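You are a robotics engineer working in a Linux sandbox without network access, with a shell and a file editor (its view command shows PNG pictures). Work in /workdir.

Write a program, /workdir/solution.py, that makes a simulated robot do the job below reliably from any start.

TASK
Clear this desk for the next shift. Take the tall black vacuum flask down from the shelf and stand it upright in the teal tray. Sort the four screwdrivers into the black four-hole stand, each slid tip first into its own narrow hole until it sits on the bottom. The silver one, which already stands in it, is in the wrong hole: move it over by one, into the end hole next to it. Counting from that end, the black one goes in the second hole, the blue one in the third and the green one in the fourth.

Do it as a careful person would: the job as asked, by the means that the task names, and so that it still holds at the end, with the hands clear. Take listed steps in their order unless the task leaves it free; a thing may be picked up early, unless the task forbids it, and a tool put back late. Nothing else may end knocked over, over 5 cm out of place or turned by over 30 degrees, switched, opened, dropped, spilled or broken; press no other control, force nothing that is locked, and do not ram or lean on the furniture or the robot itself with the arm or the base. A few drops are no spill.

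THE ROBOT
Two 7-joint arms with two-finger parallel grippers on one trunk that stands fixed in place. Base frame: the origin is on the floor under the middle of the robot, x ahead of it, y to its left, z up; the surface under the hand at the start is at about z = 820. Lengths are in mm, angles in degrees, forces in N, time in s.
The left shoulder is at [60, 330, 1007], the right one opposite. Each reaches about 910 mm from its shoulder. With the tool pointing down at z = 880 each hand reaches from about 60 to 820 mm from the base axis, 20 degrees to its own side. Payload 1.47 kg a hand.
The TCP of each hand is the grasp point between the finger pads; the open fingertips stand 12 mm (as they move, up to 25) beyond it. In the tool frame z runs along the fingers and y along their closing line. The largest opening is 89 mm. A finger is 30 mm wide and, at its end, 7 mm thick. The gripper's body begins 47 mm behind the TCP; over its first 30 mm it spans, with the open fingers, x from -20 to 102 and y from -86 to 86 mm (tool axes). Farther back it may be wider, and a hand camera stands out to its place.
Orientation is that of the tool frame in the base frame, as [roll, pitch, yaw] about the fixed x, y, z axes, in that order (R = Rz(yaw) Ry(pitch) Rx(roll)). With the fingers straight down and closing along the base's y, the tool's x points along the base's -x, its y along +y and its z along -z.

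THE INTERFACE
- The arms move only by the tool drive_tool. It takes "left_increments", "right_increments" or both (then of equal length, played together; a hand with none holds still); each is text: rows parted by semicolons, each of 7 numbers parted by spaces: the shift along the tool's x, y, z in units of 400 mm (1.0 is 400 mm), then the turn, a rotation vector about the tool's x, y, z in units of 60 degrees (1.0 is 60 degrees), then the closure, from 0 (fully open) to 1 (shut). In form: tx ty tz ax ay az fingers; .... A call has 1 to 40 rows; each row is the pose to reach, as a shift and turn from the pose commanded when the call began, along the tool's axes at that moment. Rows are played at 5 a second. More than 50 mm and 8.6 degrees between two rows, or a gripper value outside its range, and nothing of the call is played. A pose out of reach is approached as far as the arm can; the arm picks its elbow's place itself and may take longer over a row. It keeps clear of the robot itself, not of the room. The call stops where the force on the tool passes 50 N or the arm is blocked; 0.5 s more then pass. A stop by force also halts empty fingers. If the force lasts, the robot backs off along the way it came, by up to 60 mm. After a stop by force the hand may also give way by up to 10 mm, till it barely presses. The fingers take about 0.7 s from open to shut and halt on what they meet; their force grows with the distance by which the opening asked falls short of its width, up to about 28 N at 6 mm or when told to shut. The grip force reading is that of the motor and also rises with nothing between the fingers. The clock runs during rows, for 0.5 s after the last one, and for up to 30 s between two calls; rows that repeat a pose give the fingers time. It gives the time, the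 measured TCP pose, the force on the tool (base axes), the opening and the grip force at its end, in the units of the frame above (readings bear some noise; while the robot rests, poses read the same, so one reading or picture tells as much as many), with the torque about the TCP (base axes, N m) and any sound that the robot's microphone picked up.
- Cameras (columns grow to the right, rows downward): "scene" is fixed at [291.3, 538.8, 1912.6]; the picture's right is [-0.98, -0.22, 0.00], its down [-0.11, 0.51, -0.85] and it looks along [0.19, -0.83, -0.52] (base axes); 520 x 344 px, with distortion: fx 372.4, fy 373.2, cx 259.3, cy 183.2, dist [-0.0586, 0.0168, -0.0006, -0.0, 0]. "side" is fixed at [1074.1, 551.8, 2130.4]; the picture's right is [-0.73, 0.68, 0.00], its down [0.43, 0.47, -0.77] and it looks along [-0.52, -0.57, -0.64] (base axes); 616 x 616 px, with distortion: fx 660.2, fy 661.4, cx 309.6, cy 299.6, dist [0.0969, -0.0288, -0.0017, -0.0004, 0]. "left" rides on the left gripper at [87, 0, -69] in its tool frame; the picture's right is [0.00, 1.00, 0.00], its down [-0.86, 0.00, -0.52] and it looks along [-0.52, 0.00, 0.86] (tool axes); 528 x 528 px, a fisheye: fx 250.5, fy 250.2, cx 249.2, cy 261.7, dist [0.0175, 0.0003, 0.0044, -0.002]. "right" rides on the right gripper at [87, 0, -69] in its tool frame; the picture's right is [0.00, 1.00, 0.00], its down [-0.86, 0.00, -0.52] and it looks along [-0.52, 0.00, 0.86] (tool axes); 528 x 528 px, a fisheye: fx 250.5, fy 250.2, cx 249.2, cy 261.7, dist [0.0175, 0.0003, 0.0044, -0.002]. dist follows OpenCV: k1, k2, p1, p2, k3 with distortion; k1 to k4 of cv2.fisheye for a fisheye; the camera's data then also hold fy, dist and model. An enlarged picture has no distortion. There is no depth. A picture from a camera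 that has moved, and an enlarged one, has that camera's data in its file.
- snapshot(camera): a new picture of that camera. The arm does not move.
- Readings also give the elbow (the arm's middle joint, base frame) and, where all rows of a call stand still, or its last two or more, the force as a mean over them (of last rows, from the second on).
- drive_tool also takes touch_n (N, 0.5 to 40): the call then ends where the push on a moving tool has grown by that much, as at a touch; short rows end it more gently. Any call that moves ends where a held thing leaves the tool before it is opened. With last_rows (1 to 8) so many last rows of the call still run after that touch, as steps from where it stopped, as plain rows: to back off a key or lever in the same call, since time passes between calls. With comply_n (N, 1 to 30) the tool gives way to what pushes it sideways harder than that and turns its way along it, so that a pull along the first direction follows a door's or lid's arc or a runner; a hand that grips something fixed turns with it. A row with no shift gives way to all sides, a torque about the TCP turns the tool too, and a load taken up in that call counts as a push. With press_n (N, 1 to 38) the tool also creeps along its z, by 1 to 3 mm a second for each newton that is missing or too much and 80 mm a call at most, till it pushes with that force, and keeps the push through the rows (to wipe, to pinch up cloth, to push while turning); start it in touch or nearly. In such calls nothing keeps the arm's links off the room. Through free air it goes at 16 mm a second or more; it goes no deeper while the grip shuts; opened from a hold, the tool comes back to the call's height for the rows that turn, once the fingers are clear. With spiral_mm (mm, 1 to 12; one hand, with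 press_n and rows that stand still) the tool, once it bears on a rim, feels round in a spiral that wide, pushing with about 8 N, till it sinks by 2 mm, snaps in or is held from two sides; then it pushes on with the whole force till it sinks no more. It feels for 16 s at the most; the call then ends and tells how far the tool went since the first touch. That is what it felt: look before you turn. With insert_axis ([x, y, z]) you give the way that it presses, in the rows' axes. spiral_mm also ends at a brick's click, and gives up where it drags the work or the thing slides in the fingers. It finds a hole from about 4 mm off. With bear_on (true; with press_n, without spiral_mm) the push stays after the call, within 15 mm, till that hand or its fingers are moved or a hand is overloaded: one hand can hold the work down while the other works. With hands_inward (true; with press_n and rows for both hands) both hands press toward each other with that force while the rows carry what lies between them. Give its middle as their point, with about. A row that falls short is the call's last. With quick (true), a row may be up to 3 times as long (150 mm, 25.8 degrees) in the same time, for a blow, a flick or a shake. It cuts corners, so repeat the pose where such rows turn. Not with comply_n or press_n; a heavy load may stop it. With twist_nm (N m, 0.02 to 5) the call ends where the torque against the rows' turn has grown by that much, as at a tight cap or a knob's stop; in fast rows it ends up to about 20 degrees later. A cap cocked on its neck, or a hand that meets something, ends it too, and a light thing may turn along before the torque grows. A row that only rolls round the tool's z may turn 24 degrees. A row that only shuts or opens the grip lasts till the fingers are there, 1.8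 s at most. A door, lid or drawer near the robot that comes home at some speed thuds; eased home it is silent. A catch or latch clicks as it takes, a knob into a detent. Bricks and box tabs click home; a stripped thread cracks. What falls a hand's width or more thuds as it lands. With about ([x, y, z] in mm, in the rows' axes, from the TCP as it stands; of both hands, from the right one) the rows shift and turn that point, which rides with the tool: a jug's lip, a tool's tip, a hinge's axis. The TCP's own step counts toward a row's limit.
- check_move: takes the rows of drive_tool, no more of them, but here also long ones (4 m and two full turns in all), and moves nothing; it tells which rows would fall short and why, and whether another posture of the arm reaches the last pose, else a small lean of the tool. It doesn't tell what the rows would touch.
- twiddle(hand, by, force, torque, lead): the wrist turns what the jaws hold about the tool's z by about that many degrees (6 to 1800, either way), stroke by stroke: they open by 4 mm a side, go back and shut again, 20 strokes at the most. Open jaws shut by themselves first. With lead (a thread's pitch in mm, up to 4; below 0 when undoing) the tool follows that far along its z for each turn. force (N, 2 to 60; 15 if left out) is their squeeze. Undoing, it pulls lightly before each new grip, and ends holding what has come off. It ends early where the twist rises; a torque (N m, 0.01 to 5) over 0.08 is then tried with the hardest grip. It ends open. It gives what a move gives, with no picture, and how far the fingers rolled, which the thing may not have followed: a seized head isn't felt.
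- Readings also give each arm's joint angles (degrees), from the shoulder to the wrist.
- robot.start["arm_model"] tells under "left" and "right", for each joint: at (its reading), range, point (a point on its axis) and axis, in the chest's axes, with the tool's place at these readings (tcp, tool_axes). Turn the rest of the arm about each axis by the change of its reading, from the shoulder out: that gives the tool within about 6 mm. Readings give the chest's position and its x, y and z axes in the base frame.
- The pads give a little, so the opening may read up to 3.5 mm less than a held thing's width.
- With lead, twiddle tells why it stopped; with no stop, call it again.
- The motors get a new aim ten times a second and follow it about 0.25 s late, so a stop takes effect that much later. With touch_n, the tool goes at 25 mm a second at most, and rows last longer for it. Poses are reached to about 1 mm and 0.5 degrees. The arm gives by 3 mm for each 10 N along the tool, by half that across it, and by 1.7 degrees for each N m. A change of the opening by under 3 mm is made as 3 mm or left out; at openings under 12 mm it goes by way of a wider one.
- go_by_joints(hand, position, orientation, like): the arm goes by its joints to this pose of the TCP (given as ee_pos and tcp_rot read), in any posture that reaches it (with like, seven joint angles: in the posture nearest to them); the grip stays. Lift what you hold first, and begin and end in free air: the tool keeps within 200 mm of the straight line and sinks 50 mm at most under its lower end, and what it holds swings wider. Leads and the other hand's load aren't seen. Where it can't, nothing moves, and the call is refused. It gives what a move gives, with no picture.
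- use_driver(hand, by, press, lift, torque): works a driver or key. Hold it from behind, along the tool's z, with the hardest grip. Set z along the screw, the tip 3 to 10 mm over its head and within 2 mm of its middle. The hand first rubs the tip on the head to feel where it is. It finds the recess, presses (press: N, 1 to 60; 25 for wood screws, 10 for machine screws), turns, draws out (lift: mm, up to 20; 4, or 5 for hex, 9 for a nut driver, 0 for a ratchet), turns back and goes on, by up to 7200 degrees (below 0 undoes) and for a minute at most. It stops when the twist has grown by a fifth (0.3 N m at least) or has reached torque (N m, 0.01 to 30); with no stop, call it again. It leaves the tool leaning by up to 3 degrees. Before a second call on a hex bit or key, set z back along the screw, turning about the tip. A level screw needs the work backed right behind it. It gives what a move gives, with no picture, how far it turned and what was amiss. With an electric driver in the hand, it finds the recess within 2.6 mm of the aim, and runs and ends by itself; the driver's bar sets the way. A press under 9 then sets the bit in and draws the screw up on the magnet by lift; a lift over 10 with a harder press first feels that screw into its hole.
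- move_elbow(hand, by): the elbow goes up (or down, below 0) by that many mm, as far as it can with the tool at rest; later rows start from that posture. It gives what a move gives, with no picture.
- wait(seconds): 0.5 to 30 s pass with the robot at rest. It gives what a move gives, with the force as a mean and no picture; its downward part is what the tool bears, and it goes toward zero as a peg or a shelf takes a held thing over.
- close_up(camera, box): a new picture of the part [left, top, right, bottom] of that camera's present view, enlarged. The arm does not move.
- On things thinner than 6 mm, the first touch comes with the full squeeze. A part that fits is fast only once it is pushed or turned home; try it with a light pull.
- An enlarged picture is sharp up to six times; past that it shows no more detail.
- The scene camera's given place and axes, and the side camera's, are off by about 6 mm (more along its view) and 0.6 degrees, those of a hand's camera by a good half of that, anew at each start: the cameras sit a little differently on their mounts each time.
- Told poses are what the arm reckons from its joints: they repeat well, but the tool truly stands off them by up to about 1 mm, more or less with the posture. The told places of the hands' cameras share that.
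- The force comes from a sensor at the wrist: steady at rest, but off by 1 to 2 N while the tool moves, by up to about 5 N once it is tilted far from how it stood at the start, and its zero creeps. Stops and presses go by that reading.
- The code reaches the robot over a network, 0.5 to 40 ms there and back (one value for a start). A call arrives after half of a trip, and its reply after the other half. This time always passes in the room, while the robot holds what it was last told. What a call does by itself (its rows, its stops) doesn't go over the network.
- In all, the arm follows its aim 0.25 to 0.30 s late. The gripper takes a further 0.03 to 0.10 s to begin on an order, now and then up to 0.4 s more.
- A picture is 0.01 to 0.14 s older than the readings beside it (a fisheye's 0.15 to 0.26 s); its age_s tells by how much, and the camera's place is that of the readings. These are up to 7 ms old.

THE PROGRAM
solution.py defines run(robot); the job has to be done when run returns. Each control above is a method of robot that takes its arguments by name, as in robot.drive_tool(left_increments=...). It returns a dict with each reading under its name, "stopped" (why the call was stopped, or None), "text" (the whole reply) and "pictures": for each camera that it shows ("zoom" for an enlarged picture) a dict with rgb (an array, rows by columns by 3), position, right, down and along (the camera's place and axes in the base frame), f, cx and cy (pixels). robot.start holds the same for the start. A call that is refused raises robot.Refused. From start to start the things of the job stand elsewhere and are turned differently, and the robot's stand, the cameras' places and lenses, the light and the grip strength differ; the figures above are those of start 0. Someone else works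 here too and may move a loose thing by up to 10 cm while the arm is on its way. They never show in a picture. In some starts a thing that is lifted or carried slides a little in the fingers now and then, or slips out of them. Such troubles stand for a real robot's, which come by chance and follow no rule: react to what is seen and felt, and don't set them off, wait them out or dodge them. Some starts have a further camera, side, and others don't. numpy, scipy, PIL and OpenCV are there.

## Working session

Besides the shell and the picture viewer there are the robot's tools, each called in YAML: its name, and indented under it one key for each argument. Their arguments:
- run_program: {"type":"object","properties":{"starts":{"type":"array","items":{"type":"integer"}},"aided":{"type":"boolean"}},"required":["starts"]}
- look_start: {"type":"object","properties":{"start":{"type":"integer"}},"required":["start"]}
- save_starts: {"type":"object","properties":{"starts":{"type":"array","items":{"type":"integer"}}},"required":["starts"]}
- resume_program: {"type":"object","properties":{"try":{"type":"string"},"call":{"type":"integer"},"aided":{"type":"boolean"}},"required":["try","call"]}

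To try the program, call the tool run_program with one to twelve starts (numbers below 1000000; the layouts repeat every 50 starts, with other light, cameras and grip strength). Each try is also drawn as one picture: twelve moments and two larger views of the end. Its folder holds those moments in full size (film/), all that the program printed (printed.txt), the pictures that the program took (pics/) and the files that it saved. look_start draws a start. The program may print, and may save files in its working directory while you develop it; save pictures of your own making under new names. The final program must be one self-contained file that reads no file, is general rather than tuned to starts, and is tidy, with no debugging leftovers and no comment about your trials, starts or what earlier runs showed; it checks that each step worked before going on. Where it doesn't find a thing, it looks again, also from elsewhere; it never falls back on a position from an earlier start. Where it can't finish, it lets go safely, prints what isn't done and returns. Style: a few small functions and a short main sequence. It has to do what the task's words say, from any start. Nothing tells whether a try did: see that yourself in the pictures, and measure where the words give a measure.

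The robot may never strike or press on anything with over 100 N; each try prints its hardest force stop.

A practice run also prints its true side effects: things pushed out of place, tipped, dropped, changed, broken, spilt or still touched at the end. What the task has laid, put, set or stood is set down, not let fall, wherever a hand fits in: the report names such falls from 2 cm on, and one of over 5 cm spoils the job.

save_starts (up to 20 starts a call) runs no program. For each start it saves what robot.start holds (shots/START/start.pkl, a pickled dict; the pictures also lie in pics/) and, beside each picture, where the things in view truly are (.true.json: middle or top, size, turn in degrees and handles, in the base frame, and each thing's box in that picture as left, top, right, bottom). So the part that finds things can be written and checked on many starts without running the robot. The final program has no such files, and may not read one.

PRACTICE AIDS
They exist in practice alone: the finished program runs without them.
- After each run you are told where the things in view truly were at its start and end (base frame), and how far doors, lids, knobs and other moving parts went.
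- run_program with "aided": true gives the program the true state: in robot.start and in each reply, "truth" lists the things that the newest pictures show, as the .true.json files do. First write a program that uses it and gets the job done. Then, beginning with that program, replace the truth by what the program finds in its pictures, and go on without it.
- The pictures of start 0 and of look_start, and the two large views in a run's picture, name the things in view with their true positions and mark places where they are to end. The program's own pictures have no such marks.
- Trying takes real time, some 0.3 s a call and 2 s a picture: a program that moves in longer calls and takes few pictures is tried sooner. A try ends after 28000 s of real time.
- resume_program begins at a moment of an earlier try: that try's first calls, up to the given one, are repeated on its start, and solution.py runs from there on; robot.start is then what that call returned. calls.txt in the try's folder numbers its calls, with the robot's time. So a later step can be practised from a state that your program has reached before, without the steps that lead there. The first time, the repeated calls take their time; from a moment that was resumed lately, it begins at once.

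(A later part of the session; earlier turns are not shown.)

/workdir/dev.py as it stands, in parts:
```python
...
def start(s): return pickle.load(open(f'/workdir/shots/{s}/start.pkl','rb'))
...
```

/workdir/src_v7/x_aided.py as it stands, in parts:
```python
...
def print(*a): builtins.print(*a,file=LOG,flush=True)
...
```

View /workdir/runs/037_start3042/film.png

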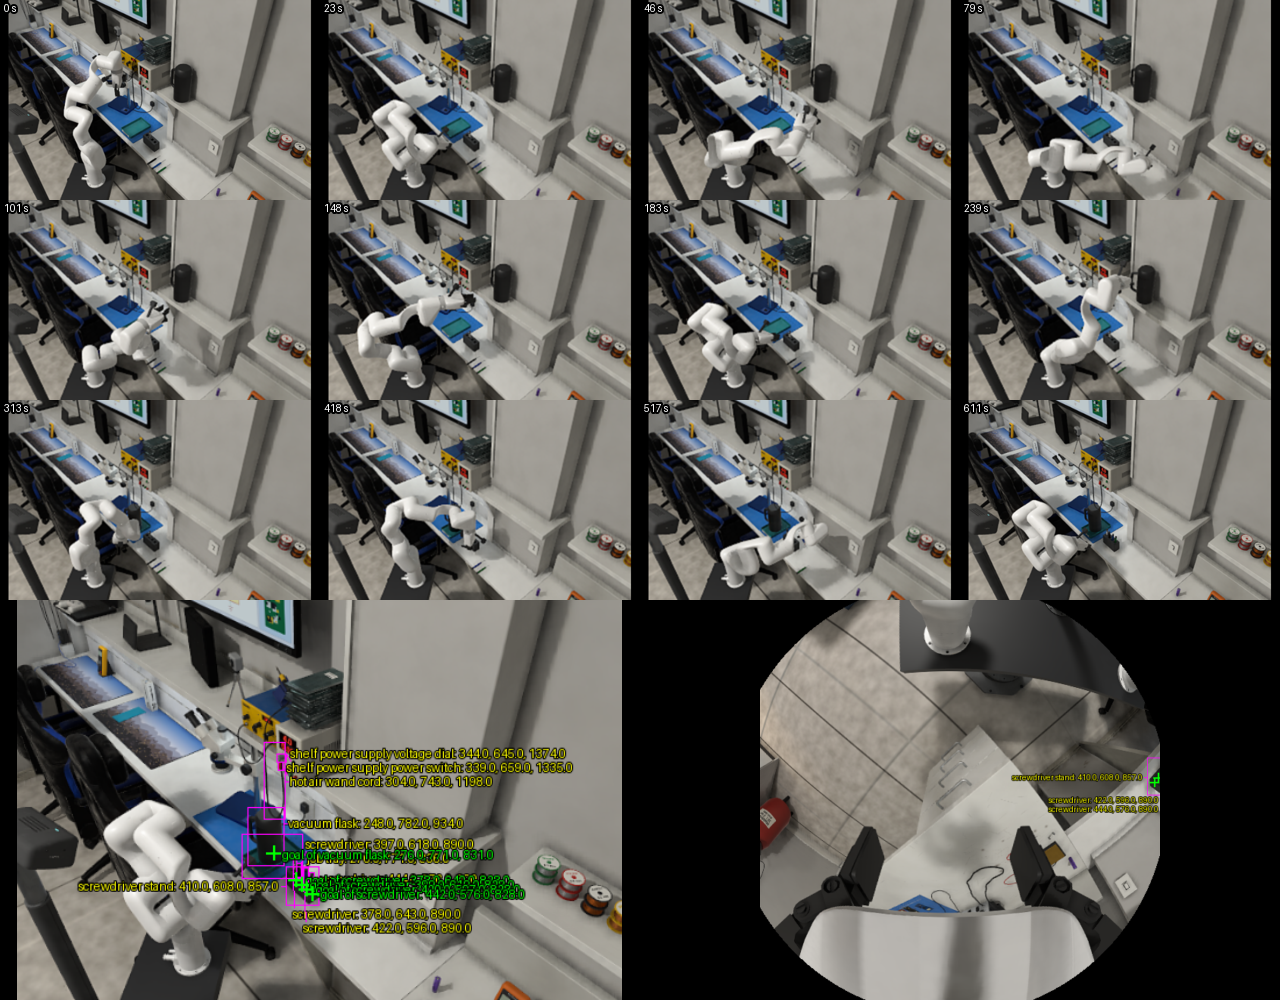

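```bash
cd /workdir && cat > ends.py <<'E'
import glob,sys,cv2,numpy as np
ims=[]
for d in sorted(glob.glob(f'runs/{sys.argv[1]}_*')):
    ps=sorted(glob.glob(d+'/pics/*right.png')+glob.glob(d+'/pics/*left.png'))
    if not ps: continue
    im=cv2.imread(ps[-1])
    im=(255*(im/255.)**.7).astype(np.uint8)[20:270,60:340];im=cv2.resize(im,None,fx=1.4,fy=1.4,interpolation=cv2.INTER_CUBIC)
    cv2.putText(im,d.split('start')[1],(5,25),0,.8,(0,255,255),2);ims.append(im)
while len(ims)%4: ims.append(0*ims[0])
cv2.imwrite('v/m.png',np.vstack([np.hstack(ims[i:i+4]) for i in range(0,len(ims),4)]))
E
python ends.py 037
```

```text
(no output)
```

View /workdir/v/m.png

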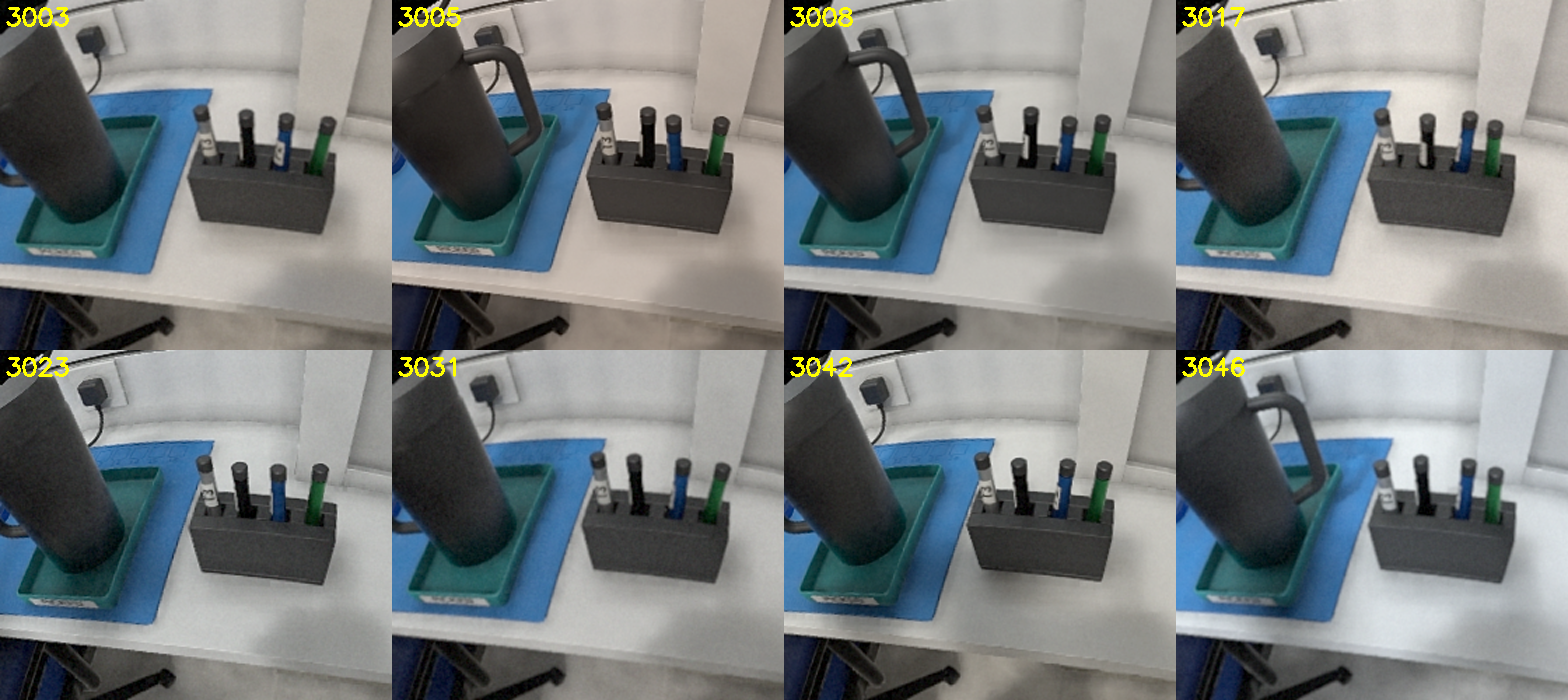

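run_program:
  starts: [4045,4011,4000,4026,4033,4038,4047,4020]

```text
start 4045: the program ran to its end; ended at 373 s after 215 calls; force stops 0; side effects: none; picture: runs/038_start4045/film.png
truly, at the start (base frame, mm): vacuum flask middle [843.0, 275.0, 1416.0], turned -87.0 degrees; job tray middle [790.0, 600.0, 836.0], turned -90.0 degrees; screwdriver middle [772.0, 407.0, 890.0], turned -90.0 degrees; desk stand hole one top [770.0, 435.0, 828.0], turned -90.0 degrees; screwdriver middle [698.0, 270.0, 826.0], turned -90.0 degrees; desk stand hole two top [770.0, 405.0, 828.0], turned -90.0 degrees; screwdriver middle [698.0, 220.0, 826.0], turned -90.0 degrees; desk stand hole three top [770.0, 375.0, 828.0], turned -90.0 degrees; screwdriver middle [698.0, 170.0, 826.0], turned -90.0 degrees; desk stand hole four top [770.0, 345.0, 828.0], turned -90.0 degrees
truly, at the end (base frame, mm): vacuum flask middle [775.0, 580.0, 934.0], turned -69.0 degrees; job tray middle [790.0, 600.0, 836.0], turned -90.0 degrees; screwdriver middle [772.0, 437.0, 890.0], turned -93.0 degrees; desk stand hole one top [770.0, 436.0, 828.0], turned -90.0 degrees; screwdriver middle [769.0, 404.0, 890.0], turned -168.0 degrees; desk stand hole two top [770.0, 406.0, 828.0], turned -90.0 degrees; screwdriver middle [769.0, 374.0, 890.0], turned 172.0 degrees; desk stand hole three top [770.0, 376.0, 828.0], turned -90.0 degrees; screwdriver middle [772.0, 344.0, 890.0], turned 104.0 degrees; desk stand hole four top [770.0, 346.0, 828.0], turned -90.0 degrees; screwdriver stand middle [770.0, 391.0, 857.0], turned -90.0 degrees; hot air wand cord middle [790.0, 560.0, 1198.0]; shelf power supply power switch middle [756.0, 476.0, 1335.0], turned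 to 12.0 degrees (shut -12.0, open 12.0); shelf power supply output button middle [757.0, 408.0, 1378.0], slid to -0.0 (shut 0.0, open 3.0); shelf power supply voltage dial middle [750.0, 463.0, 1374.0], turned to 120.0 degrees (shut 0.0, open 240.0)
truly, parts that move: shelf power supply power switch turns from -12 (shut) to 12 (open) degrees: 12 at the start, 12 to 12 on the way, 12 at the end; shelf power supply output button slides from 0 (shut) to 3 (open) mm: -0 at the start, -0 to -0 on the way, -0 at the end; shelf power supply voltage dial turns from 0 (shut) to 240 (open) degrees: 120 at the start, 120 to 120 on the way, 120 at the end; wide rework station iron heat dial turns from 0 (shut) to 240 (open) degrees: 0 at the start, 0 to 0 on the way, 0 at the end; light bar wall switch turns from -12 (shut) to 12 (open) degrees: 12 at the start, 12 to 12 on the way, 12 at the end; stereo microscope ring light switch turns from -12 (shut) to 12 (open) degrees: -12 at the start, -12 to -12 on the way, -12 at the end; wide rework station iron switch turns from -12 (shut) to 12 (open) degrees: -12 at the start, -12 to -12 on the way, -12 at the end
Done: the flask stands in the tray and the screwdrivers are sorted.

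start 4011: the program ran to its end; ended at 489 s after 314 calls; force stops 0; side effects: none; picture: runs/038_start4011/film.png
truly, at the start (base frame, mm): vacuum flask middle [798.0, -182.0, 1416.0], turned -80.0 degrees; job tray middle [740.0, 350.0, 836.0], turned -90.0 degrees; screwdriver middle [722.0, 157.0, 890.0], turned -90.0 degrees; desk stand hole one top [720.0, 185.0, 828.0], turned -90.0 degrees; screwdriver middle [648.0, 20.0, 826.0], turned -90.0 degrees; desk stand hole two top [720.0, 155.0, 828.0], turned -90.0 degrees; screwdriver middle [648.0, -30.0, 826.0], turned -90.0 degrees; desk stand hole three top [720.0, 125.0, 828.0], turned -90.0 degrees; screwdriver middle [648.0, -80.0, 826.0], turned -90.0 degrees; desk stand hole four top [720.0, 95.0, 828.0], turned -90.0 degrees; shelf power supply power switch middle [706.0, 226.0, 1335.0], turned to 12.0 degrees (shut -12.0, open 12.0); hot air wand cord middle [740.0, 310.0, 1198.0]; shelf power supply voltage dial middle [700.0, 213.0, 1374.0], turned to 120.0 degrees (shut 0.0, open 240.0); shelf power supply output button middle [707.0, 158.0, 1378.0], slid to -0.0 (shut 0.0, open 3.0)
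truly, at the end (base frame, mm): vacuum flask middle [748.0, 335.0, 934.0], turned -71.0 degrees; job tray middle [740.0, 350.0, 836.0], turned -90.0 degrees; screwdriver middle [722.0, 187.0, 890.0], turned -92.0 degrees; desk stand hole one top [720.0, 185.0, 828.0], turned -90.0 degrees; screwdriver middle [722.0, 155.0, 890.0], turned 175.0 degrees; desk stand hole two top [720.0, 155.0, 828.0], turned -90.0 degrees; screwdriver middle [722.0, 123.0, 890.0], turned 176.0 degrees; desk stand hole three top [720.0, 125.0, 828.0], turned -90.0 degrees; screwdriver middle [718.0, 93.0, 890.0], turned 116.0 degrees; desk stand hole four top [720.0, 95.0, 828.0], turned -90.0 degrees; screwdriver stand middle [720.0, 140.0, 857.0], turned -90.0 degrees; hot air wand cord middle [740.0, 310.0, 1198.0]; shelf power supply power switch middle [706.0, 226.0, 1335.0], turned to 12.0 degrees (shut -12.0, open 12.0); shelf power supply voltage dial middle [700.0, 213.0, 1374.0], turned to 120.0 degrees (shut 0.0, open 240.0); shelf power supply output button middle [707.0, 158.0, 1378.0], slid to -0.0 (shut 0.0, open 3.0)
truly, parts that move: shelf power supply power switch turns from -12 (shut) to 12 (open) degrees: 12 at the start, 12 to 12 on the way, 12 at the end; shelf power supply voltage dial turns from 0 (shut) to 240 (open) degrees: 120 at the start, 120 to 120 on the way, 120 at the end; shelf power supply output button slides from 0 (shut) to 3 (open) mm: -0 at the start, -0 to -0 on the way, -0 at the end; light bar wall switch turns from -12 (shut) to 12 (open) degrees: 12 at the start, 12 to 12 on the way, 12 at the end; wide rework station iron heat dial turns from 0 (shut) to 240 (open) degrees: 0 at the start, 0 to 0 on the way, 0 at the end; wide rework station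 iron switch turns from -12 (shut) to 12 (open) degrees: -12 at the start, -12 to -12 on the way, -12 at the end; stereo microscope focus knob turns from 0 (shut) to 240 (open) degrees: 0 at the start, 0 to 0 on the way, 0 at the end; stereo microscope ring light switch turns from -12 (shut) to 12 (open) degrees: -12 at the start, -12 to -12 on the way, -12 at the end
Done: the flask stands in the tray and the screwdrivers are sorted.

start 4000: the program ran to its end; ended at 460 s after 282 calls; force stops 0; side effects: none; picture: runs/038_start4000/film.png
truly, at the start (base frame, mm): vacuum flask middle [585.0, -622.0, 1416.0], turned 31.0 degrees; job tray middle [771.0, -346.0, 836.0], turned -135.0 degrees; screwdriver middle [622.0, -471.0, 890.0], turned -135.0 degrees; desk stand hole one top [640.0, -449.0, 828.0], turned -135.0 degrees; screwdriver middle [473.0, -515.0, 826.0], turned -135.0 degrees; desk stand hole two top [619.0, -470.0, 828.0], turned -135.0 degrees; screwdriver middle [437.0, -550.0, 826.0], turned -135.0 degrees; desk stand hole three top [598.0, -491.0, 828.0], turned -135.0 degrees; screwdriver middle [402.0, -586.0, 826.0], turned -135.0 degrees; desk stand hole four top [576.0, -513.0, 828.0], turned -135.0 degrees; solder reel middle [226.0, -1117.0, 1353.0], turned -135.0 degrees; ceramic fuse middle [64.0, -771.0, 824.0], turned -115.0 degrees; solder reel middle [226.0, -1117.0, 1379.0], turned -95.0 degrees; lithium cell middle [230.0, -930.0, 852.0], turned -135.0 degrees; contact plate middle [106.0, -884.0, 832.0], turned -135.0 degrees
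truly, at the end (base frame, mm): vacuum flask middle [784.0, -323.0, 934.0], turned 65.0 degrees; job tray middle [771.0, -347.0, 836.0], turned -135.0 degrees; screwdriver middle [637.0, -449.0, 890.0], turned -140.0 degrees; desk stand hole one top [640.0, -449.0, 828.0], turned -135.0 degrees; screwdriver middle [618.0, -470.0, 890.0], turned 160.0 degrees; desk stand hole two top [619.0, -470.0, 828.0], turned -135.0 degrees; screwdriver middle [596.0, -490.0, 890.0], turned 130.0 degrees; desk stand hole three top [598.0, -491.0, 828.0], turned -135.0 degrees; screwdriver middle [575.0, -511.0, 890.0], turned 70.0 degrees; desk stand hole four top [576.0, -513.0, 828.0], turned -135.0 degrees; screwdriver stand middle [608.0, -481.0, 857.0], turned -135.0 degrees; hot air wand cord middle [743.0, -375.0, 1198.0]; shelf power supply power switch middle [659.0, -410.0, 1335.0], turned to 12.0 degrees (shut -12.0, open 12.0); shelf power supply voltage dial middle [645.0, -415.0, 1374.0], turned to 120.0 degrees (shut 0.0, open 240.0)
truly, parts that move: shelf power supply power switch turns from -12 (shut) to 12 (open) degrees: 12 at the start, 12 to 12 on the way, 12 at the end; shelf power supply voltage dial turns from 0 (shut) to 240 (open) degrees: 120 at the start, 120 to 120 on the way, 120 at the end; wide rework station iron heat dial turns from 0 (shut) to 240 (open) degrees: 0 at the start, 0 to 0 on the way, 0 at the end; shelf power supply output button slides from 0 (shut) to 3 (open) mm: -0 at the start, -0 to -0 on the way, -0 at the end; stereo microscope focus knob turns from 0 (shut) to 240 (open) degrees: 0 at the start, 0 to 0 on the way, 0 at the end; stereo microscope ring light switch turns from -12 (shut) to 12 (open) degrees: -12 at the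 start, -12 to -12 on the way, -12 at the end; light bar wall switch turns from -12 (shut) to 12 (open) degrees: 12 at the start, 12 to 12 on the way, 12 at the end; wide rework station iron switch turns from -12 (shut) to 12 (open) degrees: -12 at the start, -12 to -12 on the way, -12 at the end
Trouble: the right arm fell short of its aim: out of reach.
Done: the flask stands in the tray and the screwdrivers are sorted.

start 4026: the program ran to its end; ended at 321 s after 205 calls; force stops 0; side effects: none; picture: runs/038_start4026/film.png
truly, at the start (base frame, mm): vacuum flask middle [563.0, -655.0, 1416.0], turned -107.0 degrees; job tray middle [771.0, -346.0, 836.0], turned -135.0 degrees; screwdriver middle [622.0, -471.0, 890.0], turned -135.0 degrees; desk stand hole one top [640.0, -449.0, 828.0], turned -135.0 degrees; screwdriver middle [473.0, -515.0, 826.0], turned -135.0 degrees; desk stand hole two top [619.0, -470.0, 828.0], turned -135.0 degrees; screwdriver middle [437.0, -550.0, 826.0], turned -135.0 degrees; desk stand hole three top [598.0, -491.0, 828.0], turned -135.0 degrees; screwdriver middle [402.0, -586.0, 826.0], turned -135.0 degrees; desk stand hole four top [576.0, -513.0, 828.0], turned -135.0 degrees; light bar wall switch middle [398.0, -879.0, 1067.0], turned to 12.0 degrees (shut -12.0, open 12.0); solder reel middle [226.0, -1117.0, 1353.0], turned -135.0 degrees; ceramic fuse middle [64.0, -771.0, 824.0], turned -115.0 degrees; solder reel middle [226.0, -1117.0, 1379.0], turned -95.0 degrees; lithium cell middle [230.0, -930.0, 852.0], turned -135.0 degrees; contact plate middle [106.0, -884.0, 832.0], turned -135.0 degrees
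truly, at the end (base frame, mm): vacuum flask middle [744.0, -345.0, 934.0], turned -114.0 degrees; job tray middle [771.0, -346.0, 836.0], turned -135.0 degrees; screwdriver middle [643.0, -449.0, 890.0], turned -138.0 degrees; desk stand hole one top [640.0, -449.0, 828.0], turned -135.0 degrees; screwdriver middle [619.0, -471.0, 890.0], turned 116.0 degrees; desk stand hole two top [619.0, -470.0, 828.0], turned -135.0 degrees; screwdriver middle [599.0, -490.0, 890.0], turned 132.0 degrees; desk stand hole three top [598.0, -491.0, 828.0], turned -135.0 degrees; screwdriver middle [577.0, -510.0, 890.0], turned 71.0 degrees; desk stand hole four top [576.0, -513.0, 828.0], turned -135.0 degrees; screwdriver stand middle [608.0, -481.0, 857.0], turned -135.0 degrees; hot air wand cord middle [743.0, -375.0, 1198.0]; shelf power supply power switch middle [659.0, -410.0, 1335.0], turned to 12.0 degrees (shut -12.0, open 12.0); shelf power supply output button middle [611.0, -459.0, 1378.0], slid to -0.0 (shut 0.0, open 3.0); shelf power supply voltage dial middle [645.0, -415.0, 1374.0], turned to 120.0 degrees (shut 0.0, open 240.0)
truly, parts that move: light bar wall switch turns from -12 (shut) to 12 (open) degrees: 12 at the start, 12 to 12 on the way, 12 at the end; shelf power supply output button slides from 0 (shut) to 3 (open) mm: -0 at the start, -0 to -0 on the way, -0 at the end; shelf power supply power switch turns from -12 (shut) to 12 (open) degrees: 12 at the start, 12 to 12 on the way, 12 at the end; shelf power supply voltage dial turns from 0 (shut) to 240 (open) degrees: 120 at the start, 120 to 120 on the way, 120 at the end; wide rework station iron heat dial turns from 0 (shut) to 240 (open) degrees: 0 at the start, 0 to 0 on the way, 0 at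 the end; stereo microscope focus knob turns from 0 (shut) to 240 (open) degrees: 0 at the start, 0 to 0 on the way, 0 at the end; stereo microscope ring light switch turns from -12 (shut) to 12 (open) degrees: -12 at the start, -12 to -12 on the way, -12 at the end; wide rework station iron switch turns from -12 (shut) to 12 (open) degrees: -12 at the start, -12 to -12 on the way, -12 at the end
Done: the flask stands in the tray and the screwdrivers are sorted.

start 4033: the program ran to its end; ended at 320 s after 213 calls; force stops 0; side effects: none; picture: runs/038_start4033/film.png
truly, at the start (base frame, mm): vacuum flask middle [335.0, -669.0, 1416.0], turned -114.0 degrees; job tray middle [629.0, -276.0, 836.0], turned -135.0 degrees; screwdriver middle [480.0, -400.0, 890.0], turned -135.0 degrees; desk stand hole one top [499.0, -378.0, 828.0], turned -135.0 degrees; screwdriver middle [331.0, -444.0, 826.0], turned -135.0 degrees; desk stand hole two top [477.0, -400.0, 828.0], turned -135.0 degrees; screwdriver middle [296.0, -480.0, 826.0], turned -135.0 degrees; desk stand hole three top [456.0, -421.0, 828.0], turned -135.0 degrees; screwdriver middle [260.0, -515.0, 826.0], turned -135.0 degrees; desk stand hole four top [435.0, -442.0, 828.0], turned -135.0 degrees; light bar wall switch middle [257.0, -809.0, 1067.0], turned to 12.0 degrees (shut -12.0, open 12.0); shelf power supply output button middle [470.0, -388.0, 1378.0], slid to -0.0 (shut 0.0, open 3.0)
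truly, at the end (base frame, mm): vacuum flask middle [586.0, -275.0, 934.0], turned -133.0 degrees; job tray middle [629.0, -276.0, 836.0], turned -135.0 degrees; screwdriver middle [501.0, -379.0, 890.0], turned -139.0 degrees; desk stand hole one top [499.0, -378.0, 828.0], turned -135.0 degrees; screwdriver middle [477.0, -402.0, 890.0], turned 131.0 degrees; desk stand hole two top [478.0, -399.0, 828.0], turned -135.0 degrees; screwdriver middle [456.0, -423.0, 890.0], turned 130.0 degrees; desk stand hole three top [456.0, -421.0, 828.0], turned -135.0 degrees; screwdriver middle [435.0, -442.0, 890.0], turned 56.0 degrees; desk stand hole four top [435.0, -442.0, 828.0], turned -135.0 degrees; screwdriver stand middle [467.0, -410.0, 857.0], turned -135.0 degrees; hot air wand cord middle [601.0, -304.0, 1198.0]; shelf power supply power switch middle [517.0, -339.0, 1335.0], turned to 12.0 degrees (shut -12.0, open 12.0); shelf power supply output button middle [470.0, -388.0, 1378.0], slid to -0.0 (shut 0.0, open 3.0); shelf power supply voltage dial middle [504.0, -344.0, 1374.0], turned to 120.0 degrees (shut 0.0, open 240.0)
truly, parts that move: light bar wall switch turns from -12 (shut) to 12 (open) degrees: 12 at the start, 12 to 12 on the way, 12 at the end; shelf power supply output button slides from 0 (shut) to 3 (open) mm: -0 at the start, -0 to -0 on the way, -0 at the end; shelf power supply power switch turns from -12 (shut) to 12 (open) degrees: 12 at the start, 12 to 12 on the way, 12 at the end; shelf power supply voltage dial turns from 0 (shut) to 240 (open) degrees: 120 at the start, 120 to 120 on the way, 120 at the end; wide rework station iron heat dial turns from 0 (shut) to 240 (open) degrees: 0 at the start, 0 to 0 on the way, 0 at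 the end; stereo microscope ring light switch turns from -12 (shut) to 12 (open) degrees: -12 at the start, -12 to -12 on the way, -12 at the end; wide rework station iron switch turns from -12 (shut) to 12 (open) degrees: -12 at the start, -12 to -12 on the way, -12 at the end; orange multimeter range dial turns from 0 (shut) to 150 (open) degrees: 0 at the start, 0 to 0 on the way, 0 at the end
Done: the flask stands in the tray and the screwdrivers are sorted.

start 4038: the program ran to its end; ended at 476 s after 320 calls; force stops 0; side effects: none; picture: runs/038_start4038/film.png
truly, at the start (base frame, mm): vacuum flask middle [805.0, -211.0, 1416.0], turned -100.0 degrees; job tray middle [740.0, 350.0, 836.0], turned -90.0 degrees; screwdriver middle [722.0, 157.0, 890.0], turned -90.0 degrees; desk stand hole one top [720.0, 185.0, 828.0], turned -90.0 degrees; screwdriver middle [648.0, 20.0, 826.0], turned -90.0 degrees; desk stand hole two top [720.0, 155.0, 828.0], turned -90.0 degrees; screwdriver middle [648.0, -30.0, 826.0], turned -90.0 degrees; desk stand hole three top [720.0, 125.0, 828.0], turned -90.0 degrees; screwdriver middle [648.0, -80.0, 826.0], turned -90.0 degrees; desk stand hole four top [720.0, 95.0, 828.0], turned -90.0 degrees; shelf power supply power switch middle [706.0, 226.0, 1335.0], turned to 12.0 degrees (shut -12.0, open 12.0); hot air wand cord middle [740.0, 310.0, 1198.0]; shelf power supply voltage dial middle [700.0, 213.0, 1374.0], turned to 120.0 degrees (shut 0.0, open 240.0); shelf power supply output button middle [707.0, 158.0, 1378.0], slid to -0.0 (shut 0.0, open 3.0)
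truly, at the end (base frame, mm): vacuum flask middle [747.0, 331.0, 934.0], turned -69.0 degrees; job tray middle [740.0, 350.0, 836.0], turned -90.0 degrees; screwdriver middle [722.0, 187.0, 890.0], turned -91.0 degrees; desk stand hole one top [720.0, 185.0, 828.0], turned -90.0 degrees; screwdriver middle [722.0, 153.0, 890.0], turned 176.0 degrees; desk stand hole two top [720.0, 155.0, 828.0], turned -90.0 degrees; screwdriver middle [719.0, 126.0, 890.0], turned 176.0 degrees; desk stand hole three top [720.0, 125.0, 828.0], turned -90.0 degrees; screwdriver middle [720.0, 98.0, 890.0], turned 116.0 degrees; desk stand hole four top [720.0, 95.0, 828.0], turned -90.0 degrees; screwdriver stand middle [720.0, 140.0, 857.0], turned -90.0 degrees; hot air wand cord middle [740.0, 310.0, 1198.0]; shelf power supply power switch middle [706.0, 226.0, 1335.0], turned to 12.0 degrees (shut -12.0, open 12.0); shelf power supply voltage dial middle [700.0, 213.0, 1374.0], turned to 120.0 degrees (shut 0.0, open 240.0); shelf power supply output button middle [707.0, 158.0, 1378.0], slid to -0.0 (shut 0.0, open 3.0)
truly, parts that move: shelf power supply power switch turns from -12 (shut) to 12 (open) degrees: 12 at the start, 12 to 12 on the way, 12 at the end; shelf power supply voltage dial turns from 0 (shut) to 240 (open) degrees: 120 at the start, 120 to 120 on the way, 120 at the end; shelf power supply output button slides from 0 (shut) to 3 (open) mm: -0 at the start, -0 to -0 on the way, -0 at the end; light bar wall switch turns from -12 (shut) to 12 (open) degrees: 12 at the start, 12 to 12 on the way, 12 at the end; wide rework station iron heat dial turns from 0 (shut) to 240 (open) degrees: 0 at the start, 0 to 0 on the way, 0 at the end; wide rework station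 iron switch turns from -12 (shut) to 12 (open) degrees: -12 at the start, -12 to -12 on the way, -12 at the end; stereo microscope focus knob turns from 0 (shut) to 240 (open) degrees: 0 at the start, 0 to 0 on the way, 0 at the end
Done: the flask stands in the tray and the screwdrivers are sorted.

start 4047: the program ran to its end; ended at 312 s after 208 calls; force stops 0; side effects: none; picture: runs/038_start4047/film.png
truly, at the start (base frame, mm): vacuum flask middle [368.0, -643.0, 1416.0], turned -120.0 degrees; job tray middle [629.0, -276.0, 836.0], turned -135.0 degrees; screwdriver middle [480.0, -400.0, 890.0], turned -135.0 degrees; desk stand hole one top [499.0, -378.0, 828.0], turned -135.0 degrees; screwdriver middle [331.0, -444.0, 826.0], turned -135.0 degrees; desk stand hole two top [477.0, -400.0, 828.0], turned -135.0 degrees; screwdriver middle [296.0, -480.0, 826.0], turned -135.0 degrees; desk stand hole three top [456.0, -421.0, 828.0], turned -135.0 degrees; screwdriver middle [260.0, -515.0, 826.0], turned -135.0 degrees; desk stand hole four top [435.0, -442.0, 828.0], turned -135.0 degrees; light bar wall switch middle [257.0, -809.0, 1067.0], turned to 12.0 degrees (shut -12.0, open 12.0); shelf power supply output button middle [470.0, -388.0, 1378.0], slid to -0.0 (shut 0.0, open 3.0)
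truly, at the end (base frame, mm): vacuum flask middle [618.0, -289.0, 934.0], turned -114.0 degrees; job tray middle [629.0, -276.0, 836.0], turned -135.0 degrees; screwdriver middle [500.0, -377.0, 890.0], turned -139.0 degrees; desk stand hole one top [499.0, -378.0, 828.0], turned -135.0 degrees; screwdriver middle [475.0, -400.0, 890.0], turned 145.0 degrees; desk stand hole two top [477.0, -400.0, 828.0], turned -135.0 degrees; screwdriver middle [453.0, -421.0, 890.0], turned 130.0 degrees; desk stand hole three top [456.0, -421.0, 828.0], turned -135.0 degrees; screwdriver middle [437.0, -442.0, 890.0], turned 69.0 degrees; desk stand hole four top [435.0, -442.0, 828.0], turned -135.0 degrees; screwdriver stand middle [467.0, -410.0, 857.0], turned -135.0 degrees; hot air wand cord middle [601.0, -304.0, 1198.0]; shelf power supply power switch middle [517.0, -339.0, 1335.0], turned to 12.0 degrees (shut -12.0, open 12.0); shelf power supply output button middle [470.0, -388.0, 1378.0], slid to -0.0 (shut 0.0, open 3.0); shelf power supply voltage dial middle [504.0, -344.0, 1374.0], turned to 120.0 degrees (shut 0.0, open 240.0)
truly, parts that move: light bar wall switch turns from -12 (shut) to 12 (open) degrees: 12 at the start, 12 to 12 on the way, 12 at the end; shelf power supply output button slides from 0 (shut) to 3 (open) mm: -0 at the start, -0 to -0 on the way, -0 at the end; shelf power supply power switch turns from -12 (shut) to 12 (open) degrees: 12 at the start, 12 to 12 on the way, 12 at the end; shelf power supply voltage dial turns from 0 (shut) to 240 (open) degrees: 120 at the start, 120 to 120 on the way, 120 at the end; wide rework station iron heat dial turns from 0 (shut) to 240 (open) degrees: 0 at the start, 0 to 0 on the way, 0 at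 the end; stereo microscope focus knob turns from 0 (shut) to 240 (open) degrees: 0 at the start, 0 to 0 on the way, 0 at the end; stereo microscope ring light switch turns from -12 (shut) to 12 (open) degrees: -12 at the start, -12 to -12 on the way, -12 at the end; wide rework station iron switch turns from -12 (shut) to 12 (open) degrees: -12 at the start, -12 to -12 on the way, -12 at the end
Done: the flask stands in the tray and the screwdrivers are sorted.

start 4020: the program ran to its end; ended at 340 s after 217 calls; force stops 0; side effects: none; picture: runs/038_start4020/film.png
truly, at the start (base frame, mm): vacuum flask middle [468.0, -750.0, 1416.0], turned -123.0 degrees; job tray middle [771.0, -346.0, 836.0], turned -135.0 degrees; screwdriver middle [622.0, -471.0, 890.0], turned -135.0 degrees; desk stand hole one top [640.0, -449.0, 828.0], turned -135.0 degrees; screwdriver middle [473.0, -515.0, 826.0], turned -135.0 degrees; desk stand hole two top [619.0, -470.0, 828.0], turned -135.0 degrees; screwdriver middle [437.0, -550.0, 826.0], turned -135.0 degrees; desk stand hole three top [598.0, -491.0, 828.0], turned -135.0 degrees; screwdriver middle [402.0, -586.0, 826.0], turned -135.0 degrees; desk stand hole four top [576.0, -513.0, 828.0], turned -135.0 degrees; solder reel middle [226.0, -1117.0, 1353.0], turned -135.0 degrees; ceramic fuse middle [64.0, -771.0, 824.0], turned -115.0 degrees; solder reel middle [226.0, -1117.0, 1379.0], turned -95.0 degrees; lithium cell middle [230.0, -930.0, 852.0], turned -135.0 degrees; contact plate middle [106.0, -884.0, 832.0], turned -135.0 degrees
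truly, at the end (base frame, mm): vacuum flask middle [758.0, -361.0, 934.0], turned -114.0 degrees; job tray middle [771.0, -346.0, 836.0], turned -135.0 degrees; screwdriver middle [641.0, -448.0, 890.0], turned -139.0 degrees; desk stand hole one top [640.0, -449.0, 828.0], turned -135.0 degrees; screwdriver middle [616.0, -470.0, 890.0], turned 131.0 degrees; desk stand hole two top [619.0, -470.0, 828.0], turned -135.0 degrees; screwdriver middle [595.0, -491.0, 890.0], turned 96.0 degrees; desk stand hole three top [598.0, -491.0, 828.0], turned -135.0 degrees; screwdriver middle [574.0, -512.0, 890.0], turned 54.0 degrees; desk stand hole four top [576.0, -513.0, 828.0], turned -135.0 degrees; screwdriver stand middle [608.0, -481.0, 857.0], turned -135.0 degrees; hot air wand cord middle [743.0, -375.0, 1198.0]; shelf power supply power switch middle [659.0, -410.0, 1335.0], turned to 12.0 degrees (shut -12.0, open 12.0); shelf power supply voltage dial middle [645.0, -415.0, 1374.0], turned to 120.0 degrees (shut 0.0, open 240.0)
truly, parts that move: shelf power supply power switch turns from -12 (shut) to 12 (open) degrees: 12 at the start, 12 to 12 on the way, 12 at the end; shelf power supply voltage dial turns from 0 (shut) to 240 (open) degrees: 120 at the start, 120 to 120 on the way, 120 at the end; wide rework station iron heat dial turns from 0 (shut) to 240 (open) degrees: 0 at the start, 0 to 0 on the way, 0 at the end; shelf power supply output button slides from 0 (shut) to 3 (open) mm: -0 at the start, -0 to -0 on the way, -0 at the end; stereo microscope focus knob turns from 0 (shut) to 240 (open) degrees: 0 at the start, 0 to 0 on the way, 0 at the end; stereo microscope ring light switch turns from -12 (shut) to 12 (open) degrees: -12 at the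 start, -12 to -12 on the way, -12 at the end; wide rework station iron switch turns from -12 (shut) to 12 (open) degrees: -12 at the start, -12 to -12 on the way, -12 at the end
Done: the flask stands in the tray and the screwdrivers are sorted.
```

```bash
cd /workdir && python ends.py 038; ls runs/038_start4000; grep -v go_by_joints runs/038_start4000/calls.txt | cut -c1-60 | paste - - - - | column -t; cat runs/038_start4000/printed.txt; ls runs/038_start4000/pics | grep png | tr '\n' ' '
```

```text
calls.txt
film
film.png
pics
printed.txt
solution.py
Trouble: the right arm fell short of its aim: out of reach.
Done: the flask stands in the tray and the screwdrivers are sorted.
000_left.png 000_right.png 000_scene.png 000_side.png 011_right.png 020_right.png 027_right.png 034_right.png 040_right.png 045_right.png 059_right.png 067_right.png 072_right.png 078_right.png 085_right.png 105_right.png 122_right.png 129_right.png 136_right.png 142_right.png 159_right.png 173_right.png 180_right.png 197_right.png 209_right.png 215_right.png 243_right.png 258_right.png 264_right.png 284_right.png 297_right.png 303_right.png 320_right.png bash: column: command not found
```

View /workdir/v/m.png

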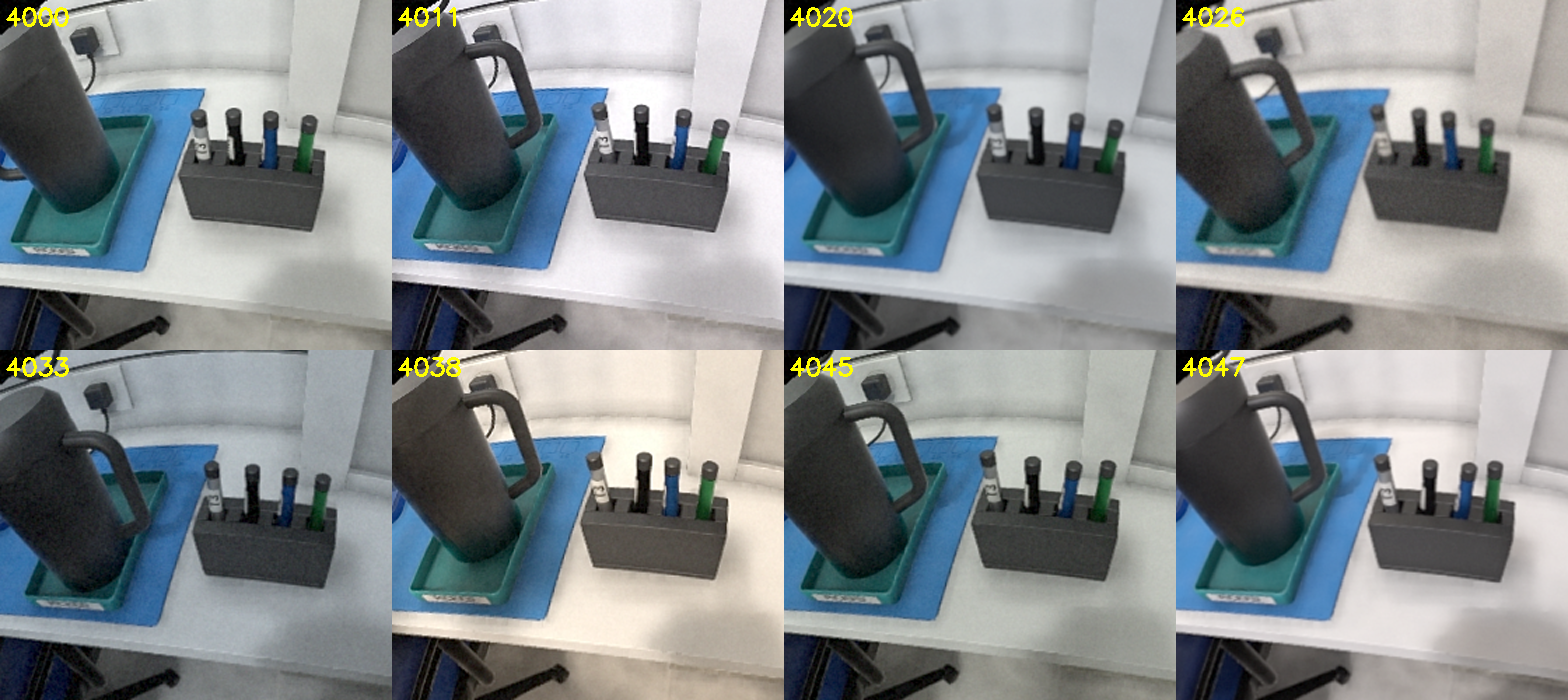

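View /workdir/runs/038_start4000/film.png

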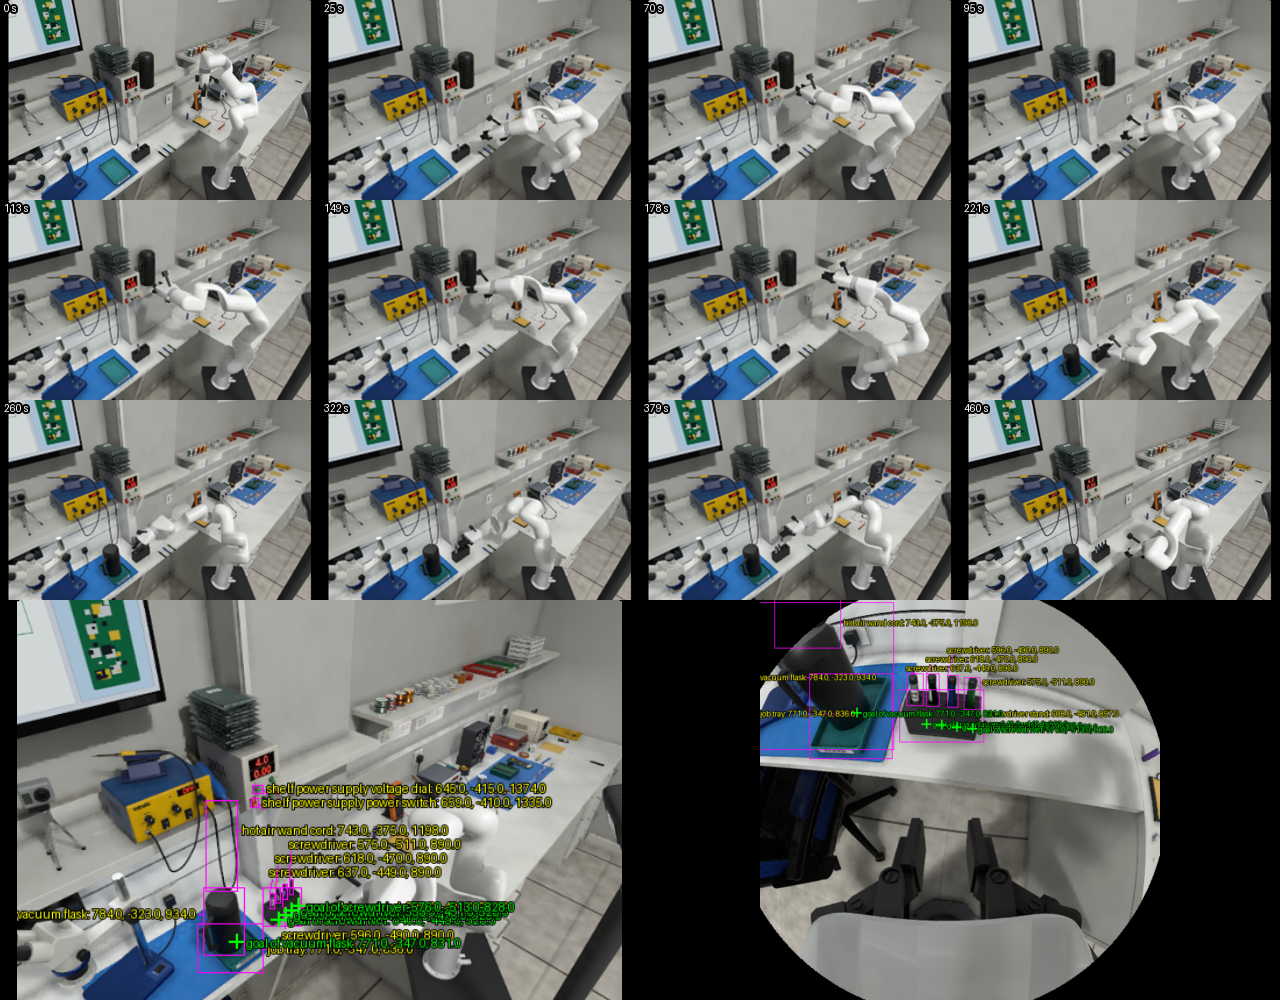

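```bash
cd /workdir && grep -v go_by_joints runs/038_start4000/calls.txt | cut -c1-60 | paste - - - - ; head -3 runs/038_start4000/calls.txt; cat runs/038_start4000/pics/045_right.json | head -50; cat mont.py
```

```text
8 12.2 s drive_tool	9 12.2 s snapshot	10 14.2 s drive_tool	16 20.4 s drive_tool
17 20.4 s snapshot	22 29.4 s drive_tool	23 29.4 s snapshot	28 34.8 s drive_tool
29 34.8 s snapshot	33 39.2 s drive_tool	34 39.2 s snapshot	37 72.3 s drive_tool
38 72.3 s snapshot	39 74.7 s drive_tool	40 76.2 s drive_tool	41 78.4 s drive_tool
42 82.4 s drive_tool	43 83.9 s drive_tool	44 85.7 s drive_tool	48 90.3 s drive_tool
49 90.3 s snapshot	54 101.2 s drive_tool	55 101.2 s snapshot	59 105.5 s drive_tool
60 105.5 s snapshot	64 109.7 s drive_tool	65 109.7 s snapshot	70 116.9 s drive_tool
71 116.9 s snapshot	72 119.6 s drive_tool	73 121.1 s drive_tool	74 122.9 s drive_tool
75 131.1 s drive_tool	76 139.6 s drive_tool	77 140.4 s drive_tool	78 142.0 s drive_tool
79 143.5 s drive_tool	80 146.1 s drive_tool	86 153.9 s drive_tool	87 153.9 s snapshot
101 175.3 s drive_tool	102 175.3 s snapshot	107 182.1 s drive_tool	108 182.1 s snapshot
113 187.5 s drive_tool	114 187.5 s snapshot	119 194.9 s drive_tool	120 194.9 s snapshot
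121 197.6 s drive_tool	122 199.4 s drive_tool	123 201.3 s drive_tool	124 209.5 s drive_tool
125 213.5 s drive_tool	126 215.0 s drive_tool	127 217.6 s drive_tool	133 223.8 s drive_tool
134 223.8 s snapshot	135 228.7 s drive_tool	146 240.4 s drive_tool	147 240.4 s snapshot
148 242.9 s drive_tool	149 245.1 s drive_tool	150 246.6 s drive_tool	151 249.0 s drive_tool
152 250.9 s drive_tool	153 250.9 s snapshot	154 253.9 s drive_tool	155 258.5 s drive_tool
156 260.1 s drive_tool	157 262.4 s drive_tool	167 274.6 s drive_tool	168 274.6 s snapshot
169 280.3 s drive_tool	178 290.4 s drive_tool	179 290.4 s snapshot	180 292.6 s drive_tool
181 294.7 s drive_tool	182 296.4 s drive_tool	183 298.8 s drive_tool	184 302.6 s drive_tool
185 302.6 s snapshot	186 305.6 s drive_tool	187 309.4 s drive_tool	188 311.2 s drive_tool
189 312.1 s drive_tool	190 315.9 s drive_tool	191 317.7 s drive_tool	192 318.6 s drive_tool
193 322.4 s drive_tool	194 324.2 s drive_tool	195 325.1 s drive_tool	196 329.8 s drive_tool
197 331.4 s drive_tool	198 333.7 s drive_tool	209 346.8 s drive_tool	210 346.8 s snapshot
211 351.5 s drive_tool	223 364.3 s drive_tool	224 364.3 s snapshot	225 366.4 s drive_tool
226 368.6 s drive_tool	227 370.1 s drive_tool	228 372.5 s drive_tool	229 376.3 s drive_tool
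230 376.3 s snapshot	231 379.4 s drive_tool	232 383.1 s drive_tool	233 384.8 s drive_tool
234 385.8 s drive_tool	235 390.4 s drive_tool	236 392.0 s drive_tool	237 394.3 s drive_tool
247 406.5 s drive_tool	248 406.5 s snapshot	249 411.0 s drive_tool	259 422.7 s drive_tool
260 422.7 s snapshot	261 425.6 s drive_tool	262 427.8 s drive_tool	263 429.3 s drive_tool
264 431.7 s drive_tool	265 435.5 s drive_tool	266 435.5 s snapshot	267 438.5 s drive_tool
268 443.2 s drive_tool	269 444.7 s drive_tool	270 447.0 s drive_tool	281 459.9 s drive_tool
282 459.9 s snapshot			
1 5.2 s go_by_joints
2 6.2 s go_by_joints
3 7.2 s go_by_joints
{"position": [438.7, -484.4, 1476.7], "right": [-0.7049, -0.7092, 0.009], "down": [-0.4716, 0.4592, -0.7528], "along": [0.5297, -0.5349, -0.6581], "f": 250.5, "cx": 249.2, "cy": 261.7, "fy": 250.2, "dist": [0.0175, 0.0003, 0.0044, -0.002], "model": "fisheye", "age_s": 0.184}import cv2,numpy as np,sys
def mont(files,out,cols,scale=1):
    ims=[cv2.imread(f) for f in files]
    ims=[i for i in ims if i is not None]
    h=max(i.shape[0] for i in ims);w=max(i.shape[1] for i in ims)
    rows=(len(ims)+cols-1)//cols
    M=np.zeros((rows*h,cols*w,3),np.uint8)
    for k,i in enumerate(ims):
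        M[k//cols*h:k//cols*h+i.shape[0],k%cols*w:k%cols*w+i.shape[1]]=i
    if scale!=1: M=cv2.resize(M,None,fx=scale,fy=scale,interpolation=cv2.INTER_AREA if scale<1 else cv2.INTER_CUBIC)
    cv2.imwrite(out,M)
if __name__=='__main__':
    mont(sys.argv[4:],sys.argv[1],int(sys.argv[2]),float(sys.argv[3]))
```

```bash
cd /workdir && cmp solution.py final_v7.py && cat > solution.py <<'E'
def run(robot):
    print(robot.start["text"])
E
```

```text
(no output)
```

resume_program:
  try: "038_start4000"
  call: 75

```text
start 4000: the program ran to its end; ended at 131 s after 0 calls; force stops 0; side effects: flask is still touched; picture: runs/039_start4000/film.png
truly, at the start (base frame, mm): vacuum flask middle [585.0, -622.0, 1416.0], turned 31.0 degrees; job tray middle [771.0, -346.0, 836.0], turned -135.0 degrees; screwdriver middle [622.0, -471.0, 890.0], turned -135.0 degrees; desk stand hole one top [640.0, -449.0, 828.0], turned -135.0 degrees; screwdriver middle [473.0, -515.0, 826.0], turned -135.0 degrees; desk stand hole two top [619.0, -470.0, 828.0], turned -135.0 degrees; screwdriver middle [437.0, -550.0, 826.0], turned -135.0 degrees; desk stand hole three top [598.0, -491.0, 828.0], turned -135.0 degrees; screwdriver middle [402.0, -586.0, 826.0], turned -135.0 degrees; desk stand hole four top [576.0, -513.0, 828.0], turned -135.0 degrees; solder reel middle [226.0, -1117.0, 1353.0], turned -135.0 degrees; ceramic fuse middle [64.0, -771.0, 824.0], turned -115.0 degrees; solder reel middle [226.0, -1117.0, 1379.0], turned -95.0 degrees; lithium cell middle [230.0, -930.0, 852.0], turned -135.0 degrees; contact plate middle [106.0, -884.0, 832.0], turned -135.0 degrees
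truly, at the end (base frame, mm): vacuum flask middle [766.0, -312.0, 960.0], turned 66.0 degrees; job tray middle [771.0, -346.0, 836.0], turned -135.0 degrees; screwdriver middle [622.0, -471.0, 890.0], turned -135.0 degrees; desk stand hole one top [640.0, -449.0, 828.0], turned -135.0 degrees; screwdriver middle [473.0, -515.0, 826.0], turned -135.0 degrees; desk stand hole two top [619.0, -470.0, 828.0], turned -135.0 degrees; screwdriver middle [437.0, -550.0, 826.0], turned -135.0 degrees; desk stand hole three top [598.0, -491.0, 828.0], turned -135.0 degrees; screwdriver middle [402.0, -586.0, 826.0], turned -135.0 degrees; desk stand hole four top [576.0, -513.0, 828.0], turned -135.0 degrees; silicone mat middle [907.0, -264.0, 822.0], turned -135.0 degrees; stereo microscope focus knob middle [984.0, -224.0, 1086.0], turned to 0.0 degrees (shut 0.0, open 240.0); stereo microscope ring light switch middle [966.0, -230.0, 844.0], turned to -12.0 degrees (shut -12.0, open 12.0); hot air wand cord middle [751.0, -384.0, 1198.0]; stereo microscope middle [1047.0, -191.0, 1012.0], turned 150.0 degrees; stereo microscope cord middle [978.0, -380.0, 835.0]
truly, parts that move: shelf power supply power switch turns from -12 (shut) to 12 (open) degrees: 12 at the start, 12 to 12 on the way, 12 at the end; shelf power supply voltage dial turns from 0 (shut) to 240 (open) degrees: 120 at the start, 120 to 120 on the way, 120 at the end; wide rework station iron heat dial turns from 0 (shut) to 240 (open) degrees: 0 at the start, 0 to 0 on the way, 0 at the end; stereo microscope focus knob turns from 0 (shut) to 240 (open) degrees: 0 at the start, 0 to 0 on the way, 0 at the end; stereo microscope ring light switch turns from -12 (shut) to 12 (open) degrees: -12 at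 the start, -12 to -12 on the way, -12 at the end
time_s: 131.1
left_ee_pos: [326.9, 329.4, 1229.1]
left_tcp_rot: [-180.0, -0.1, 179.8]
left_contact_force: [0.4, -0.2, 0.1]
left_wrist_torque: [0.02, 0.06, 0.01]
left_grip_width: 88.8
left_grasp_force: 0.1
left_joint angles: [89.5, -52.3, -32.7, 96.8, -31.9, 126.1, -132.3]
left_elbow: [85.9, 535.2, 1220.9]
right_ee_pos: [782.9, -248.0, 991.5]
right_tcp_rot: [176.1, -77.9, -20.6]
right_contact_force: [-0.2, 0.1, -6.1]
right_wrist_torque: [0.45, -0.17, 0.01]
right_grip_width: 15.9
right_grasp_force: 27.5
right_joint angles: [14.2, 28.6, 0.4, 98.7, -115.4, 43.3, 131.7]
right_elbow: [241.0, -284.0, 1239.0]
right joints allow a turn about the tool's z of: [40.0, -310.0]
chest position: [0.2, -0.0, 1006.8]
chest axes: [[1.0, 0.0, -0.0002], [0.0, 1.0, 0.0001], [0.0002, -0.0001, 1.0]]
```

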